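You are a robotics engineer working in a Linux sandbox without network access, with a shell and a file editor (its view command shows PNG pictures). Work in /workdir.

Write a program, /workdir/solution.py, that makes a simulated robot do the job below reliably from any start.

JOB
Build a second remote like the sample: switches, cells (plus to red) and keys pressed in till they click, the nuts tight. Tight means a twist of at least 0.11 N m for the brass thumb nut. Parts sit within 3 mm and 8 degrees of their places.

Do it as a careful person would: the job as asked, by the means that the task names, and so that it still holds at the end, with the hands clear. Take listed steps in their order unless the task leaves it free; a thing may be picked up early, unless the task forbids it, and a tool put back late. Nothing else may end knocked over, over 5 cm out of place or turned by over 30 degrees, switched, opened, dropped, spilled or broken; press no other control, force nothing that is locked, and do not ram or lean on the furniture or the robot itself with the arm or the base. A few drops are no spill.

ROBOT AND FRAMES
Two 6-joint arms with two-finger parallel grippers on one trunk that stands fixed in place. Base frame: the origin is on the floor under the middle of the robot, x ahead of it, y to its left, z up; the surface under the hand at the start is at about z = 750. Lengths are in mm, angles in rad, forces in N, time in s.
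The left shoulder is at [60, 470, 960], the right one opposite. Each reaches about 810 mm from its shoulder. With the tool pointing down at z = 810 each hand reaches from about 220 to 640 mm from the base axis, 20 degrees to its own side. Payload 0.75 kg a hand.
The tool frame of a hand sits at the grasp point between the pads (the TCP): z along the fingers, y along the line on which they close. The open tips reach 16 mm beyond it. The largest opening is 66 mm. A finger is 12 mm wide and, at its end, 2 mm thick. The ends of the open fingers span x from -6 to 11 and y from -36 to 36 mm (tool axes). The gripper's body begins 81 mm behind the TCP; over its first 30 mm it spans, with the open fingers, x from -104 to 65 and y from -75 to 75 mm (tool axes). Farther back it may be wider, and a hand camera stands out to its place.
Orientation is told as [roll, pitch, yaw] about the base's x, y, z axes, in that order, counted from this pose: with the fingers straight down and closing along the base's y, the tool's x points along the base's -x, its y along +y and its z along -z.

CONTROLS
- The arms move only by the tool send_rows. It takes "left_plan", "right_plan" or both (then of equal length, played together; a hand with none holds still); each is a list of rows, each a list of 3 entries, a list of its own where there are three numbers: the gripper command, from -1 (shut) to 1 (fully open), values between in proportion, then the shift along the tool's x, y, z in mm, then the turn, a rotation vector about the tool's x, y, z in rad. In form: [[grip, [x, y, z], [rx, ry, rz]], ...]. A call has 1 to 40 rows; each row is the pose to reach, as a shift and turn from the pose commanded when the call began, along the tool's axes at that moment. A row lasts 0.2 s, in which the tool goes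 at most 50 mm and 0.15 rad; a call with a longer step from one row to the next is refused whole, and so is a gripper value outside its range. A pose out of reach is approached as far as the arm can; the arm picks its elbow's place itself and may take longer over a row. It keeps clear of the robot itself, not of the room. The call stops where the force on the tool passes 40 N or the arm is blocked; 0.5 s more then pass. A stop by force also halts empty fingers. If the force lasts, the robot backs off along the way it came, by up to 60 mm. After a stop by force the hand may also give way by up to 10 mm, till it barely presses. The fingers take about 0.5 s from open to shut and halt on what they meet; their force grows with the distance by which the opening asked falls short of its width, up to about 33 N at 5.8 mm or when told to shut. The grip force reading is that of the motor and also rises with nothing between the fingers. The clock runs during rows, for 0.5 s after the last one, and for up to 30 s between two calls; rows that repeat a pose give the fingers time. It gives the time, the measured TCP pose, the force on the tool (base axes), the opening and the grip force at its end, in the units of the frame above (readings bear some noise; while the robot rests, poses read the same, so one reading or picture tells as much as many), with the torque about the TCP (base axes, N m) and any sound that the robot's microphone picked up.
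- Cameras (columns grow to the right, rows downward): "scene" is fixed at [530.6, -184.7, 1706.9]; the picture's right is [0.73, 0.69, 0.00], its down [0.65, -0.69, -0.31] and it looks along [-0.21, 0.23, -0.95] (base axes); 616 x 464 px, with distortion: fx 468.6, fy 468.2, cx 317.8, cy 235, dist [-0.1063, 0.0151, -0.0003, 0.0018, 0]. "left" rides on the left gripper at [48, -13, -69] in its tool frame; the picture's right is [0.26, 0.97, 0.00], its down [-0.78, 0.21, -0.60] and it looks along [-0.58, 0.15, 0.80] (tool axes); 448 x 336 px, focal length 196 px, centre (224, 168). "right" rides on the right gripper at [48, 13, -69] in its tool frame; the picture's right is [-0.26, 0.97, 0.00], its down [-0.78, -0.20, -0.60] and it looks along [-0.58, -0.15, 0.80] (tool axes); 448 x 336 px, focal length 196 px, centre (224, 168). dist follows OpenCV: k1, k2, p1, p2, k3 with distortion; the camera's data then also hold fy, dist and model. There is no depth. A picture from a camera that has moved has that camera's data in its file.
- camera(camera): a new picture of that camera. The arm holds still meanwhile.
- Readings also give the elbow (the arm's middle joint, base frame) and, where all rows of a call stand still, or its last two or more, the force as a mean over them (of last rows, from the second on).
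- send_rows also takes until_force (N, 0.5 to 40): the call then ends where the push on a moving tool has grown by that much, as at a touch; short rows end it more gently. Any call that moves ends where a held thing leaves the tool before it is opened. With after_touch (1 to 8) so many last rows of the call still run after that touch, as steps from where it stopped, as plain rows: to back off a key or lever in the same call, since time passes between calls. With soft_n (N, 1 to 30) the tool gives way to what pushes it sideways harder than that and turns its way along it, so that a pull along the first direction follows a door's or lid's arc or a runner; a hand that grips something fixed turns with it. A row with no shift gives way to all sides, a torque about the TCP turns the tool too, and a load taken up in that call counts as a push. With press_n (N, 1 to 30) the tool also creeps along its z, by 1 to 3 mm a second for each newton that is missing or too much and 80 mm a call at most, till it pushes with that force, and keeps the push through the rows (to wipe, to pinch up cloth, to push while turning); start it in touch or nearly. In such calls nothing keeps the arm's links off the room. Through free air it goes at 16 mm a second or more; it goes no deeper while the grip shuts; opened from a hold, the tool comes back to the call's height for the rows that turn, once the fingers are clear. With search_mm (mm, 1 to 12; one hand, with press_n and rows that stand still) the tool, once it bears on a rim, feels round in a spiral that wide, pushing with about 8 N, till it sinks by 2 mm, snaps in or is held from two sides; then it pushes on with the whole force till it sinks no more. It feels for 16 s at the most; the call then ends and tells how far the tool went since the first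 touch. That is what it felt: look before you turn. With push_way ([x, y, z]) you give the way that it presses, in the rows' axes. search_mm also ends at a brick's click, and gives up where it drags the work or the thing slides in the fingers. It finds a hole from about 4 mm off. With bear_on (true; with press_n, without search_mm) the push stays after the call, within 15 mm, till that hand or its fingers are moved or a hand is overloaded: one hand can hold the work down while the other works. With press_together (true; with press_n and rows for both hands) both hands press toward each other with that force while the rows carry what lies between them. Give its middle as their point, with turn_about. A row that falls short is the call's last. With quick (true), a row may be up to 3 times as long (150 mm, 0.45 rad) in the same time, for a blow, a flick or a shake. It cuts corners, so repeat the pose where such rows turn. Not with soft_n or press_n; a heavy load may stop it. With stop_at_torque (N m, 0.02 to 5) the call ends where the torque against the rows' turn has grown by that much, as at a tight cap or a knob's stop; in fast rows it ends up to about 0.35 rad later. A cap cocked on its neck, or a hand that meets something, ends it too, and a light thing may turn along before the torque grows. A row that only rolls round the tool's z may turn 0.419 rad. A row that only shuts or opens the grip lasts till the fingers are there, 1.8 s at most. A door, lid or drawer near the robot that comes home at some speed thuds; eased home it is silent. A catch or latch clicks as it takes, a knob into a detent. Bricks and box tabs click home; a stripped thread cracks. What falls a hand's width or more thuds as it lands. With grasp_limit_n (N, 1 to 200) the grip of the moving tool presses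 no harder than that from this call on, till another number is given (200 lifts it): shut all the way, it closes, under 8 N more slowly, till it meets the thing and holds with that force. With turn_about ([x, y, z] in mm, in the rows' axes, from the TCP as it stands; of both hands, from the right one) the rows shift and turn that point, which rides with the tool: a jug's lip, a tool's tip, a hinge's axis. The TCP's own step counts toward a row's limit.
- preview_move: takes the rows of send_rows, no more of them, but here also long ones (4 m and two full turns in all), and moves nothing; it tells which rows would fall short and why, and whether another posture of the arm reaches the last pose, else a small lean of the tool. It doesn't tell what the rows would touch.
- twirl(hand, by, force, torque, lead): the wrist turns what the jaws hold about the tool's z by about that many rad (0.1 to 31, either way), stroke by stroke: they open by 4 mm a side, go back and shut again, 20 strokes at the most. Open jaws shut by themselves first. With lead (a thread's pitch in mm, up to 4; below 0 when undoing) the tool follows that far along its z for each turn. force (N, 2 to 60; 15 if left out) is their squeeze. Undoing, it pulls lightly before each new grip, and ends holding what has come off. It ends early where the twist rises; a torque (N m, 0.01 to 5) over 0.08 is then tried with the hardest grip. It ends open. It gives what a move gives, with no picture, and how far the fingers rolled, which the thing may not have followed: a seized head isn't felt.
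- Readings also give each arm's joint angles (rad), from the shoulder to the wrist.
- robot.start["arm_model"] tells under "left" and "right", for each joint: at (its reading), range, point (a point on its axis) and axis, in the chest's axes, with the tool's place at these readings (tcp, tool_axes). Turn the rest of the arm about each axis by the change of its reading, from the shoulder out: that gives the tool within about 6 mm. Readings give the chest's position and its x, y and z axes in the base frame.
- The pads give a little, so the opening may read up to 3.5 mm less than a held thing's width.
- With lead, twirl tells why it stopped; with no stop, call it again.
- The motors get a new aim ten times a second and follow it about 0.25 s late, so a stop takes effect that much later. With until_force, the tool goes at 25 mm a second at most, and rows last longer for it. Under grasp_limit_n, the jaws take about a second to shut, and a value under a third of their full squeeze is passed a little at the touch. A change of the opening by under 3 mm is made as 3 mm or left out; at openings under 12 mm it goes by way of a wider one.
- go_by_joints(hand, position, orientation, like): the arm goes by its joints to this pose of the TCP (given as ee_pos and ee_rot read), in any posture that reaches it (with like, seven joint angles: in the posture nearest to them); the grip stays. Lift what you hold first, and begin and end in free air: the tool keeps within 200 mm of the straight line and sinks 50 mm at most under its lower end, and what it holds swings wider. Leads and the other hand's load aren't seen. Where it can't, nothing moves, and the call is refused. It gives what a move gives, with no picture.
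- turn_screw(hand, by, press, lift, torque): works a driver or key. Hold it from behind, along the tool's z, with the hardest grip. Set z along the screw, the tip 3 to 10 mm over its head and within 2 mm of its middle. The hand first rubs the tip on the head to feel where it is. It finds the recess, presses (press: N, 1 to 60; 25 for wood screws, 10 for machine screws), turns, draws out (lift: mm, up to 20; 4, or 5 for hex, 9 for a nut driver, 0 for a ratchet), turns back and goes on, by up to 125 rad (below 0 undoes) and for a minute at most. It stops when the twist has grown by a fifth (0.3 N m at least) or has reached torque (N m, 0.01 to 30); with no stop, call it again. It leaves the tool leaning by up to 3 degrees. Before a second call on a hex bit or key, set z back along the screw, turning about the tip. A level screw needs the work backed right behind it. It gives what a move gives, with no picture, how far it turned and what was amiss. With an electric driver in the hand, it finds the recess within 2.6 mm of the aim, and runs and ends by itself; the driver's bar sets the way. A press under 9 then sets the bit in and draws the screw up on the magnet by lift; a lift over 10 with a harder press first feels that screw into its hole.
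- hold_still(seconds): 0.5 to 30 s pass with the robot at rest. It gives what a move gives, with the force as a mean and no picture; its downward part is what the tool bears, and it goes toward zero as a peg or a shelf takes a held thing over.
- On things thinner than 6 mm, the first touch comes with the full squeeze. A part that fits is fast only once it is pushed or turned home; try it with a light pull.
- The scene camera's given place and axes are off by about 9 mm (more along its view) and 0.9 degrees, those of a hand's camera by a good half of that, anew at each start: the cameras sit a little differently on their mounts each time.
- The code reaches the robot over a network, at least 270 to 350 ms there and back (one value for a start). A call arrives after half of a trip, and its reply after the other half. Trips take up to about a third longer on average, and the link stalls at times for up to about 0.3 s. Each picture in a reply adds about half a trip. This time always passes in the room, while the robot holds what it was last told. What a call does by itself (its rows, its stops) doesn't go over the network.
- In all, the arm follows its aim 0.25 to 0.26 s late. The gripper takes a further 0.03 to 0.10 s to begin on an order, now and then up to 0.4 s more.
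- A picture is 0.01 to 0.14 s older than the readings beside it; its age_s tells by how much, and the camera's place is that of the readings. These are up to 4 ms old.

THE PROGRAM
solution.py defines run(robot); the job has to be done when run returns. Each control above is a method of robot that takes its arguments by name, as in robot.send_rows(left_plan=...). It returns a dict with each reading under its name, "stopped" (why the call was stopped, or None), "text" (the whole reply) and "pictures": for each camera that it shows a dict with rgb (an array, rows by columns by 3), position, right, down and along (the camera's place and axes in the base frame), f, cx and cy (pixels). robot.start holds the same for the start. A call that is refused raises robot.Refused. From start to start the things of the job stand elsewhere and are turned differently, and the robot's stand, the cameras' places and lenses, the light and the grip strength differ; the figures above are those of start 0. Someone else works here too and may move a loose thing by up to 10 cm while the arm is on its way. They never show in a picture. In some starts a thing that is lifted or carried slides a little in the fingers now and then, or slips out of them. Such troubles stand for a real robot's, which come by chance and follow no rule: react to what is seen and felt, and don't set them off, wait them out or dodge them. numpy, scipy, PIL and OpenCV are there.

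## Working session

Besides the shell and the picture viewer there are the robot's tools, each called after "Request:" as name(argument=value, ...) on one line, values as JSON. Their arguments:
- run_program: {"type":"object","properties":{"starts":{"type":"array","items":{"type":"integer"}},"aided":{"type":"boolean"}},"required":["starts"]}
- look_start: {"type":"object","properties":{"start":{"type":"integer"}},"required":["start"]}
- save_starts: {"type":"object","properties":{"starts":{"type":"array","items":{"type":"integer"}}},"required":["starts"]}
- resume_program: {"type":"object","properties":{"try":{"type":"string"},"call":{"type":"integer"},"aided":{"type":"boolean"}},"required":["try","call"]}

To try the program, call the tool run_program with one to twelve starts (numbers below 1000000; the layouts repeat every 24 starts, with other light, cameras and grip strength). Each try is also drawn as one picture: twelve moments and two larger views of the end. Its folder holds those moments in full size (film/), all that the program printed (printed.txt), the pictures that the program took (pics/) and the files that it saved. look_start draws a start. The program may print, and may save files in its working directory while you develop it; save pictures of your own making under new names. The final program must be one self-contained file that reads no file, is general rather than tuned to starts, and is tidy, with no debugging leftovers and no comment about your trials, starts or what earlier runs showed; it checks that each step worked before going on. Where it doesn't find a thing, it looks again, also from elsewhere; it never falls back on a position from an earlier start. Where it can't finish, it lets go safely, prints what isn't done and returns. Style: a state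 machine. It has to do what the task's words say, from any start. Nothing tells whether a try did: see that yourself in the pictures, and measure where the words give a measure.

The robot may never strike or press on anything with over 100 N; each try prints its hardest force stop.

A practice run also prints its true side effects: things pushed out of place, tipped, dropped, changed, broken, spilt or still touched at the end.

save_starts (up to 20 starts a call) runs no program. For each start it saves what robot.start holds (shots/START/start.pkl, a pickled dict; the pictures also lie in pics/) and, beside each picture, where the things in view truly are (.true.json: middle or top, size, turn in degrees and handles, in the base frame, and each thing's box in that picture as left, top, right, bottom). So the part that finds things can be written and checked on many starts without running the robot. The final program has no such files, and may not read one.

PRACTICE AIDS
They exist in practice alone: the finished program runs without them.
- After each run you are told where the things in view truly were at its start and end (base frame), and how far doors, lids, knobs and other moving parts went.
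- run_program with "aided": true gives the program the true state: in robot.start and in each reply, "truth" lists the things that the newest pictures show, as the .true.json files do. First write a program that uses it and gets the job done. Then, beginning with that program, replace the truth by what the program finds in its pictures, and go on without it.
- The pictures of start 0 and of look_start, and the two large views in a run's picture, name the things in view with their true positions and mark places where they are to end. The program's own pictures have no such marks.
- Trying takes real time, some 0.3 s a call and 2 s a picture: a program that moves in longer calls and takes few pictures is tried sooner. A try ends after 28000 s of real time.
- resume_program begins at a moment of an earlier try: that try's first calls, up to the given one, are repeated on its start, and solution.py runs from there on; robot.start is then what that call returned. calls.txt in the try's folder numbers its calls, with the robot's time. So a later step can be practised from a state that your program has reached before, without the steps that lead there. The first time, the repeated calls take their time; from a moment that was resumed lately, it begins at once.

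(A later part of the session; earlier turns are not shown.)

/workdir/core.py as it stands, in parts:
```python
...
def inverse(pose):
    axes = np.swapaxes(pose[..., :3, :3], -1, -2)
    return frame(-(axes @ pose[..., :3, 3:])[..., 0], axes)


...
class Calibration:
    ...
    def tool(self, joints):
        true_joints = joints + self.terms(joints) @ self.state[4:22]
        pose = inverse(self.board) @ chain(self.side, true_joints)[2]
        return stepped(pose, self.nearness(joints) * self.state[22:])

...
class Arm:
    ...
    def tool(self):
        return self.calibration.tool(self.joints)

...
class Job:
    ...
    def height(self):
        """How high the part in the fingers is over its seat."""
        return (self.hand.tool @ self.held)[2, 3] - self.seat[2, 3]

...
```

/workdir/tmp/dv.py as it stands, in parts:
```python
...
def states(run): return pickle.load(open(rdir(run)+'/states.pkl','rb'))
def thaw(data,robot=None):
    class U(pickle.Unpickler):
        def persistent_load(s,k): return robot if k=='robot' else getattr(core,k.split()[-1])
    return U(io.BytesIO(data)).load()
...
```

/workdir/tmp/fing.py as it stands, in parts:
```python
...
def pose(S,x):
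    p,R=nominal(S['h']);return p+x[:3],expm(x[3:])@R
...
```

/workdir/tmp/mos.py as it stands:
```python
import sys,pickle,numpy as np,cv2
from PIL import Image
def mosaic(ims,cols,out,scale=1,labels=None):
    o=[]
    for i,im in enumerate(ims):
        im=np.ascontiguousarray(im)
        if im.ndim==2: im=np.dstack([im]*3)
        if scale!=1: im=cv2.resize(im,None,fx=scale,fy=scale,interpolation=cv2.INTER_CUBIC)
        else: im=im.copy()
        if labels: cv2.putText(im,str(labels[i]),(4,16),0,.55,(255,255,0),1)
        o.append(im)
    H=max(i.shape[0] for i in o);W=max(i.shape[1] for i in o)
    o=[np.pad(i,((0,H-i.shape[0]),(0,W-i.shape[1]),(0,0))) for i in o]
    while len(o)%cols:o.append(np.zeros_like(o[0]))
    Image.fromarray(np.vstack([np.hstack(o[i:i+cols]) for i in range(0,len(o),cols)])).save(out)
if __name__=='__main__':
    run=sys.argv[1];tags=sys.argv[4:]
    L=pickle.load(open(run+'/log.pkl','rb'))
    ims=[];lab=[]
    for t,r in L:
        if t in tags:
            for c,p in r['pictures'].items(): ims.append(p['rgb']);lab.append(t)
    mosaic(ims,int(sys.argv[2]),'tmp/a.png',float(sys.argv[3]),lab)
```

View /workdir/tmp/a.png

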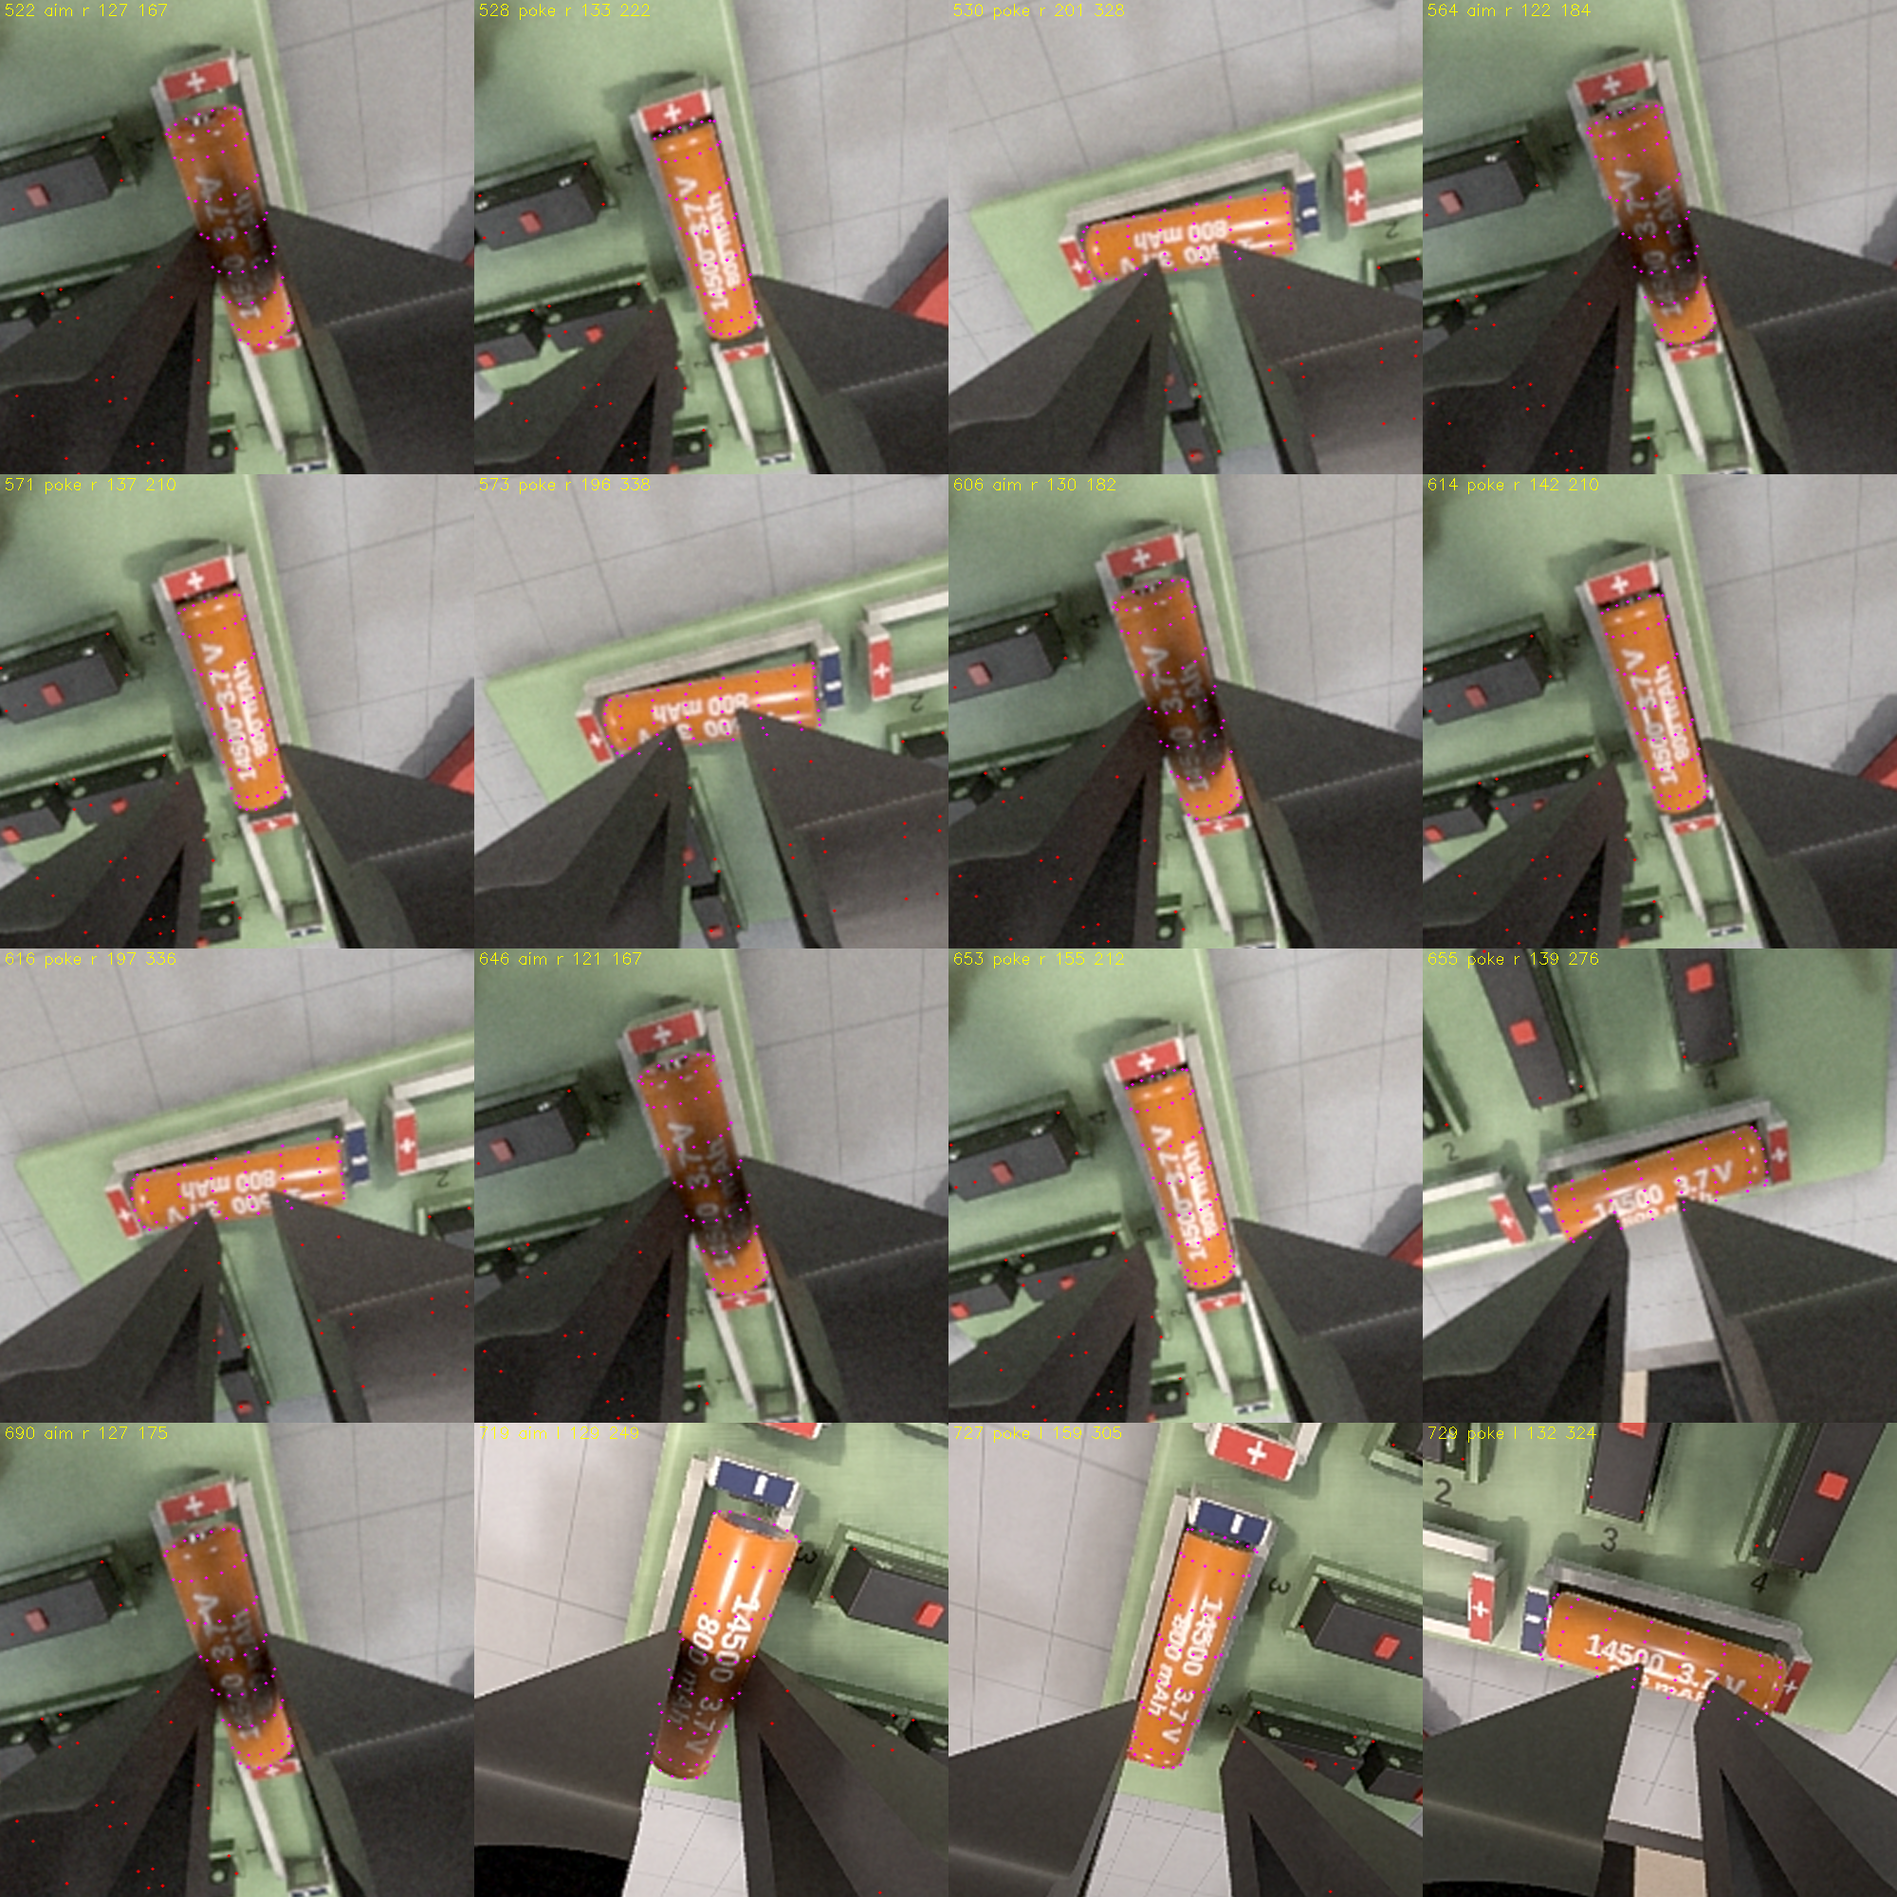

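```bash
cd /workdir; cat > tmp/h32.py <<'EOF'
from dv import *
for run in sorted(glob.glob(f'/workdir/runs/{sys.argv[1]}*')):
    run=run.split('/')[-1];S=states(run)
    for i,(n,st,d) in enumerate(S[:-4]):
        if st=='tilt_in':
            j=thaw(S[i+1][2]);P=inverse(j.bench.case.pose@j.seat)@j.hand.tool@j.held;W=j.hand.tool@j.held
            j0=thaw(d);P0=inverse(j0.bench.case.pose)@j0.hand.tool@j0.held
            end=next((m for m in range(i+1,len(S)) if S[m][1] in('record','recover')),-1)
            P1=inverse(j.bench.case.pose)@W
            print(run[9:],n,j.hand.name[0],'raised','PLUS ' if W[2,0]>0 else 'minus','%.2f'%W[2,0],'dy %.1f dx %.1f'%(P1[1,3]-j.seat[1,3],P1[0,3]-j.seat[0,3]),'h %.1f'%j.height(),S[end][1])
EOF
python3 tmp/h32.py 023;python3 tmp/h32.py 022
```

```text
102 552 r raised minus -0.13 dy -3.6 dx 0.3 h 9.7 recover
102 582 l raised minus -0.13 dy -5.2 dx 0.2 h 6.7 record
102 634 l raised minus -0.13 dy -4.7 dx 0.3 h 6.3 record
105 547 r raised minus -0.14 dy -4.0 dx 0.8 h 8.5 recover
105 579 l raised minus -0.13 dy -5.2 dx -0.1 h 5.8 record
105 632 l raised minus -0.14 dy -4.8 dx -0.1 h 5.5 record
106 607 l raised PLUS  0.13 dy 3.2 dx 0.0 h 7.4 recover
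106 647 l raised PLUS  0.13 dy 4.1 dx -0.7 h 6.2 recover
106 752 l raised PLUS  0.14 dy 3.9 dx -0.5 h 6.6 recover
106 792 l raised PLUS  0.13 dy 4.0 dx 0.2 h 8.0 record
106 861 l raised minus -0.13 dy -5.4 dx 0.1 h 6.6 record
108 509 l raised PLUS  0.13 dy 4.2 dx -1.4 h 3.5 record
108 568 l raised PLUS  0.13 dy 4.4 dx -0.8 h 5.7 record
112 564 l raised minus -0.13 dy -5.7 dx 1.4 h 6.5 record
112 619 l raised PLUS  0.13 dy 5.3 dx -0.3 h 6.9 record
113 523 r raised minus -0.14 dy -3.9 dx -0.5 h 6.8 recover
113 566 r raised minus -0.13 dy -4.9 dx -0.4 h 6.9 recover
113 609 r raised minus -0.14 dy -3.8 dx 0.1 h 6.6 recover
113 648 r raised minus -0.14 dy -4.3 dx -1.0 h 6.3 recover
113 693 r raised minus -0.14 dy -3.0 dx 0.1 h 8.4 recover
113 722 l raised PLUS  0.14 dy 3.1 dx -0.7 h 8.0 record
113 783 l raised minus -0.12 dy -6.7 dx 1.3 h 7.2 record
99 515 l raised PLUS  0.13 dy 3.7 dx -1.1 h 4.8 record
99 572 l raised PLUS  0.13 dy 3.0 dx 0.6 h 6.4 record
0 603 l raised PLUS  0.00 dy -2.7 dx 0.3 h 4.9 recover
0 630 l raised PLUS  0.00 dy -2.8 dx 1.1 h 5.3 recover
0 660 l raised PLUS  0.00 dy -3.1 dx -0.2 h 4.6 record
0 711 l raised PLUS  0.01 dy -2.5 dx 0.8 h 6.9 recover
0 739 l raised PLUS  0.00 dy -3.0 dx 0.3 h 5.9 recover
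0 768 l raised PLUS  0.01 dy -2.6 dx 0.1 h 4.6 record
2 491 r raised minus -0.01 dy 1.4 dx 0.2 h 11.4 recover
2 523 l raised minus -0.00 dy 0.6 dx 0.7 h 4.8 recover
2 554 l raised PLUS  0.01 dy -0.1 dx 0.8 h 4.2 record
2 607 l raised PLUS  0.00 dy -2.5 dx 0.8 h 9.0 recover
2 635 l raised PLUS  0.01 dy -0.1 dx 1.3 h 8.8 recover
2 670 l raised minus -0.00 dy -2.7 dx -0.9 h 4.7 record
3 673 l raised PLUS  0.01 dy 1.1 dx 0.7 h 3.9 record
3 706 l raised PLUS  0.01 dy 0.8 dx 1.2 h 4.3 record
4 513 r raised minus -0.01 dy 1.1 dx 1.5 h 9.5 recover
4 545 l raised PLUS  0.00 dy 0.3 dx 0.1 h 4.6 record
4 598 l raised PLUS  0.00 dy -2.7 dx -0.6 h 4.7 record
5 562 l raised minus -0.00 dy -1.9 dx 0.4 h 4.0 record
5 614 l raised PLUS  0.00 dy -1.3 dx 0.1 h 4.1 record
```

```bash
cd /workdir; wc -l src/*.py
```

```text
    92 src/10_base.py
   246 src/20_arm.py
   200 src/30_view.py
   204 src/40_board.py
   294 src/50_parts.py
   220 src/60_hand.py
   153 src/70_plan.py
   259 src/75_bench.py
   557 src/80_job.py
     4 src/90_run.py
  2229 total
```

```bash
cd /workdir; cat src/10_base.py src/20_arm.py
```

```text
"""Builds a second remote like the sample.

Lengths are in mm, angles in rad and forces in N. Poses are 4 x 4 matrices in the frame of the
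project board: the origin is the middle of its top, y runs along it and z points up. A step is a
small change of a pose: a shift, then a turn about the pose's own origin, both in board axes.
"""
import itertools
from collections import Counter

import cv2
import numpy as np
from scipy.linalg import block_diag
from scipy.spatial import ConvexHull
from scipy.spatial.transform import Rotation


# ---------------------------------------------------------------------------- geometry

X, Y, Z = np.eye(3)


class Setback(Exception):
    """A step did not work."""


def unit(vector):
    return vector / (np.linalg.norm(vector, axis=-1, keepdims=True) + 1e-12)


def spin(vector):
    """The rotation matrices of rotation vectors."""
    vector = np.array(vector, float)
    return Rotation.from_rotvec(vector.reshape(-1, 3)).as_matrix().reshape(vector.shape + (3,))


def spin_of(axes):
    return Rotation.from_matrix(axes).as_rotvec()


def frame(position=(0, 0, 0), axes=np.eye(3)):
    position, axes = np.asarray(position, float), np.asarray(axes, float)
    pose = np.zeros(np.broadcast_shapes(position.shape[:-1], axes.shape[:-2]) + (4, 4))
    pose[..., :3, :3], pose[..., :3, 3], pose[..., 3, 3] = axes, position, 1
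    return pose


def inverse(pose):
    axes = np.swapaxes(pose[..., :3, :3], -1, -2)
    return frame(-(axes @ pose[..., :3, 3:])[..., 0], axes)


def carry(pose, points):
    """Points given in the pose's own frame, seen from outside."""
    return np.asarray(points, float) @ np.swapaxes(pose[..., :3, :3], -1, -2) + pose[..., None, :3, 3]


def shifted(pose, shift):
    return frame(pose[..., :3, 3] + shift, pose[..., :3, :3])


def stepped(pose, step):
    return frame(pose[:3, 3] + step[:3], spin(step[3:]) @ pose[:3, :3])


def step_between(start, end):
    return np.r_[end[:3, 3] - start[:3, 3], spin_of(end[:3, :3] @ start[:3, :3].T)]


def spread(shift, turn):
    """The covariance of a step with these standard deviations."""
    return np.diag(np.r_[np.ones(3) * shift, np.ones(3) * turn] ** 2)


def box(x, y, z):
    return np.array(list(itertools.product(x, y, z)), float)


def drum(radius, low, high, sides=20):
    """The corners of a round piece about the z axis."""
    angles = np.arange(sides) * 2 * np.pi / sides
    return np.array([(radius * np.cos(a), radius * np.sin(a), z) for z in (low, high) for a in angles])


def robust_solve(slopes, offsets, weights, prior, prior_step, scales):
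    """The step that best explains the offsets (px), ignoring strays, and its covariance."""
    known = np.linalg.inv(prior)
    step = np.zeros(len(prior))
    for scale in scales:
        trust = weights / (1 + ((offsets - slopes @ step) / scale) ** 2) ** 2 / np.maximum(scale, .6) ** 2
        covariance = np.linalg.inv(slopes.T @ (slopes * trust[:, None]) + known)
        step = covariance @ (slopes.T @ (trust * offsets) + known @ prior_step)
    return step, covariance


# ---------------------------------------------------------------------------- the arms

POINT_DOWN = np.diag([-1., 1., -1.])
JOINT_LOW = np.array([-1.6, -1.2, .45, -2.0, .35, -2.9])
JOINT_HIGH = np.array([2.0, 1.17, 2.9, 2.0, 2.1, 2.9])
UPPER_ARM, FOREARM, HAND = np.array([59.55, 0, 300]), 300., 200.
TIP = np.array([4.8, 0, 16])                    # middle of the finger tips, in the tool frame
WIDEST = 66.
STIFFNESS = np.array([43, 265, 227, 100, 100, 30]) * 1000.     # of the joints, in N mm per rad


def shoulder(side):
    return np.array([60., 470. * side, 960.])


def chain(side, joints):
    """The joints' points and axes and the tool's pose, in the base frame."""
    turns = spin(np.array([-side * Z, Y, Y, -side * Z, Y, -side * Z]) * joints[:, None])
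    links = list(itertools.accumulate(turns, np.matmul))
    elbow = shoulder(side) + links[1] @ UPPER_ARM
    wrist = elbow + FOREARM * links[2][:, 2]
    points = np.array([shoulder(side)] * 2 + [elbow] + [wrist] * 3)
    axes = np.array([-side * Z, links[1][:, 1], links[2][:, 1],
                     -side * links[3][:, 2], links[4][:, 1], -side * links[5][:, 2]])
    return points, axes, frame(wrist + HAND * links[5][:, 2], links[5])


def jacobian(side, joints):
    points, axes, tool = chain(side, joints)
    return np.vstack([np.cross(axes, tool[:3, 3] - points).T, axes.T])


def joints_at(side, tool):
    """The joint angles for tool poses in the base frame; a stretched elbow where out of reach."""
    wrist = tool[..., :3, 3] - HAND * tool[..., :3, 2] - shoulder(side)
    upper, crook = np.linalg.norm(UPPER_ARM), np.arctan2(UPPER_ARM[0], UPPER_ARM[2])
    bend = np.arccos(np.clip(((wrist ** 2).sum(-1) - upper ** 2 - FOREARM ** 2) / (2 * upper * FOREARM), -1, 1))
    heading = np.arctan2(wrist[..., 1], wrist[..., 0])
    lean = (np.arctan2(np.hypot(wrist[..., 0], wrist[..., 1]), wrist[..., 2]) - crook
            - np.arctan2(FOREARM * np.sin(bend), upper + FOREARM * np.cos(bend)))
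    rest = spin(-(lean + bend + crook)[..., None] * Y) @ spin(-heading[..., None] * Z) @ tool[..., :3, :3]
    return np.stack([-side * heading, lean, bend + crook,
                     -side * np.arctan2(rest[..., 1, 2], rest[..., 0, 2]),
                     np.arccos(np.clip(rest[..., 2, 2], -1, 1)),
                     -side * np.arctan2(rest[..., 2, 1], -rest[..., 2, 0])], -1)


def friction_band(side, joints):
    """Where each joint rests from its command: the middle and half the width of that band."""
    lever = -jacobian(side, joints)[2] / 500
    middle = np.array([0, 26.2 * lever[1], 6.2, 15.9 * lever[3], 13.5 * lever[4], -1])
    half = np.array([3., 6.5 + 14.5 * lever[1], 7.5, 2., 4., 2.5])
    return middle / 1000, half / 1000


class Calibration:
    """A Kalman filter for where the tool truly is on the board, given the joints as read.

    Its state: the board's place and turn in the base frame (4), each joint's offset, sag and
    gain (18), and a remainder that holds only near the posture of the last picture (6).
    """
    REMAINDER = spread(.7, .003)

    def __init__(self, side, board, doubt):
        self.side = side
        self.state = np.r_[board, np.zeros(24)]
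        joint_doubt = np.r_[[.02] * 3, [.05] * 3, [.01] * 6, [.005] * 6]
        self.covariance = np.diag(np.r_[doubt, joint_doubt, np.sqrt(np.diag(self.REMAINDER))] ** 2)
        self.posture = np.full(6, 9.)

    @property
    def board(self):
        return frame(self.state[:3], spin(self.state[3] * Z))

    def terms(self, joints):
        points, axes, tool = chain(self.side, joints)
        lever = np.cross(axes, points - tool[:3, 3] + 110 * tool[:3, 2])[:, 2] / 300
        return np.hstack([np.eye(6), np.diag(lever), np.diag(joints - [.7, 0, 1.7, 0, 1.2, 0])])

    def nearness(self, joints):
        return np.exp(-((joints - self.posture) ** 2).sum() / .3)

    def tool(self, joints):
        true_joints = joints + self.terms(joints) @ self.state[4:22]
        pose = inverse(self.board) @ chain(self.side, true_joints)[2]
        return stepped(pose, self.nearness(joints) * self.state[22:])

    def rough_joints(self, tool):
        return joints_at(self.side, self.board @ tool) - self.state[4:10]

    def joints(self, tool):
        aim = joints = self.rough_joints(tool)
        for _ in range(3):
            miss = aim - self.rough_joints(self.tool(joints))
            joints = joints + (miss + np.pi) % (2 * np.pi) - np.pi
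        return joints

    def expect(self, joints):
        """The tool's pose and its covariance, before a picture is taken."""
        near = self.nearness(joints)
        fade = np.r_[np.ones(22), np.full(6, near)]
        self.state *= fade
        self.covariance *= np.outer(fade, fade)
        self.covariance[22:, 22:] += (1 - near ** 2) * self.REMAINDER + spread(.2, .001)
        self.posture = joints
        tool = self.tool(joints)
        to_board = np.kron(np.eye(2), self.board[:3, :3].T)
        self.slopes = np.c_[-to_board[:, :3], -np.r_[np.cross(Z, tool[:3, 3]), Z],
                            to_board @ jacobian(self.side, joints) @ self.terms(joints), np.eye(6)]
        return tool, self.slopes @ self.covariance @ self.slopes.T

    def learn(self, step, covariance):
        """Takes in what the picture made of the expected pose."""
        expected = self.slopes @ self.covariance @ self.slopes.T
        gain = self.covariance @ self.slopes.T @ np.linalg.inv(expected)
        self.state += gain @ step
        self.covariance -= gain @ (expected - covariance) @ gain.T


class Arm:
    """Moves one arm, allowing for the sag and the friction of its joints."""

    def __init__(self, robot, name):
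        self.robot, self.name = robot, name
        self.side = 1 if name == "left" else -1
        self.calibration = None
        self.grip = WIDEST
        self.heard = ""
        self.load = np.zeros((0, 3))            # the corners of the part that it holds, in the tool frame
        self.take_in(robot.start)
        self.reset_command()
        along = unit(np.array([-.577, .153 * self.side, .802]))
        down = unit(np.cross(along, [.258 * self.side, .966, 0]))
        self.mount = frame([47.8, -12.7 * self.side, -69.6], np.c_[np.cross(down, along), down, along])

    def take_in(self, reply):
        self.reply = reply
        self.heard += str(reply.get("heard", ""))
        axes = Rotation.from_euler("xyz", reply[self.name + "_ee_rot"]).as_matrix() @ POINT_DOWN
        self.joints = joints_at(self.side, frame(reply[self.name + "_ee_pos"], axes))
        self.opening = reply[self.name + "_grip_width"]
        self.force = np.array(reply.get(self.name + "_mean force", reply[self.name + "_ft_force"]))
        self.twist = -axes[:, 2] @ reply[self.name + "_ft_torque"]      # N m against a turn about the tool's z

    @property
    def tool(self):
        return self.calibration.tool(self.joints)

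    def send(self, commands, grips=None, **options):
        """Plays joint commands, one a row, with more rows put in where a step is too long."""
        poses, openings = [], []
        for joints, grip in zip(commands, np.broadcast_to(self.grip if grips is None else grips, len(commands))):
            last = poses[-1] if poses else self.command
            step = step_between(last, chain(self.side, joints)[2])
            only_rolls = np.linalg.norm(np.r_[step[:3], np.cross(step[3:], last[:3, 2])]) < 1e-6
            count = 1 + int(max(np.linalg.norm(step[:3]) / 49, np.linalg.norm(step[3:]) / (.41 if only_rolls else .148)))
            poses += [stepped(last, step * (k + 1) / count) for k in range(count)]
            openings += [grip] * count
        for first in range(0, len(poses), 40):
            relative = inverse(self.command) @ np.array(poses[first:first + 40])
            rows = [[float(2 * grip / WIDEST - 1), pose[:3, 3].tolist(), spin_of(pose[:3, :3]).tolist()]
                    for pose, grip in zip(relative, openings[first:])]
            self.take_in(self.robot.send_rows(**{self.name + "_plan": rows}, **options))
            self.command, self.grip = poses[first + len(rows) - 1], openings[first + len(rows) - 1]
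            if self.reply["stopped"]:
                self.reset_command()
                if "now the measured one" in self.reply["stopped"]:
                    self.command = chain(self.side, self.joints)[2]
                raise Setback(f"the {self.name} arm was {self.reply['stopped']}")
            if "out of reach" in self.reply["text"]:
                self.reset_command()

    def reset_command(self, share=1.):
        """Shifts the pose believed to be commanded toward the one that the joints' rest points to."""
        resting = chain(self.side, self.joints - friction_band(self.side, self.joints)[0])[2]
        self.command = resting if share == 1 else stepped(self.command, share * step_between(self.command, resting))
        self.trust = 1 if share == 1 else self.trust + 1

    def follow(self, path, grip=None):
        """Draws the joints along a path through free air."""
        self.send(self.leading(path), grip)
        self.reset_command(max(1 / (self.trust + .5), .25))

    def leading(self, path):
        """The commands that draw the joints along a path and then leave them at rest there."""
        commands, lead = [], np.zeros(6)
        for before, joints in zip([self.joints] + list(path), path):
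            middle, half = friction_band(self.side, joints)
            lead = np.clip(lead + (joints - before) / .0015, -1, 1)
            commands.append(joints - middle + lead * half)
        return commands + [commands[-1]] * 2 + [path[-1] - middle]

    def line(self, start, goal, pace):
        step = step_between(start, goal)
        count = 1 + int(max(np.linalg.norm(step[:3]) / pace, np.linalg.norm(step[3:]) / .1))
        return [self.calibration.joints(stepped(start, step * (k + 1) / count)) for k in range(count)]

    def move(self, goal, pace=10., grip=None):
        """Goes straight to a pose, pace mm a row."""
        self.follow(self.line(self.tool, goal, pace), grip)

    def miss(self, goal):
        """How far the load, or else the finger tips, are along each axis from where they would be at the goal."""
        points = self.load if len(self.load) else [TIP]
        return np.abs(carry(goal, points) - carry(self.tool, points)).max(0)

    def settle(self, goal, tolerance):
        """Goes to the pose again till it is near enough, asking a little less each time."""
        for attempt in range(6):
            if (self.miss(goal) < np.multiply(tolerance, 1 + .2 * attempt)).all():
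                break
            self.move(goal)

    def set_grip(self, opening, rows=1, **options):
        self.send([joints_at(self.side, self.command)] * rows, opening, **options)

    def lower(self, *goals, pace=2.):
        """Goes straight from pose to pose; what is in the way is pressed lightly, as the joints are soft."""
        self.send(self.leading([joints for start, goal in zip((self.tool,) + goals, goals)
                                for joints in self.line(start, goal, pace)])[:-1])

    def tip_slopes(self):
        """The finger tips' step for a turn of each joint."""
        slopes = np.kron(np.eye(2), self.calibration.board[:3, :3].T) @ jacobian(self.side, self.joints)
        slopes[:3] += np.cross(slopes[3:].T, self.tool[:3, :3] @ TIP).T
        return slopes

    def pressing(self, force):
        """The command with which the tips press straight down where they are."""
        middle, half = friction_band(self.side, self.joints)
        levers = -self.tip_slopes()[2]
        return self.joints - middle + levers * force / STIFFNESS + .7 * half * np.clip(levers * force / 300, -1, 1)

    def press(self, force, aside=(0, 0)):
        self.send([self.pressing(force) + np.linalg.solve(self.tip_slopes(), np.r_[aside, 0, 0, 0, 0])] * 2)

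    def relax(self):
        """Takes all push off the joints."""
        self.send([self.pressing(0)])

    def roll(self, turn, pace):
        """Turns the wrist alone, clockwise as seen from behind, pace rad a row at the most."""
        turns = np.linspace(0, turn, 2 + int(abs(turn) / pace))[1:]
        self.send(joints_at(self.side, self.command) - np.outer(turns, self.side * np.eye(6)[5]))
```

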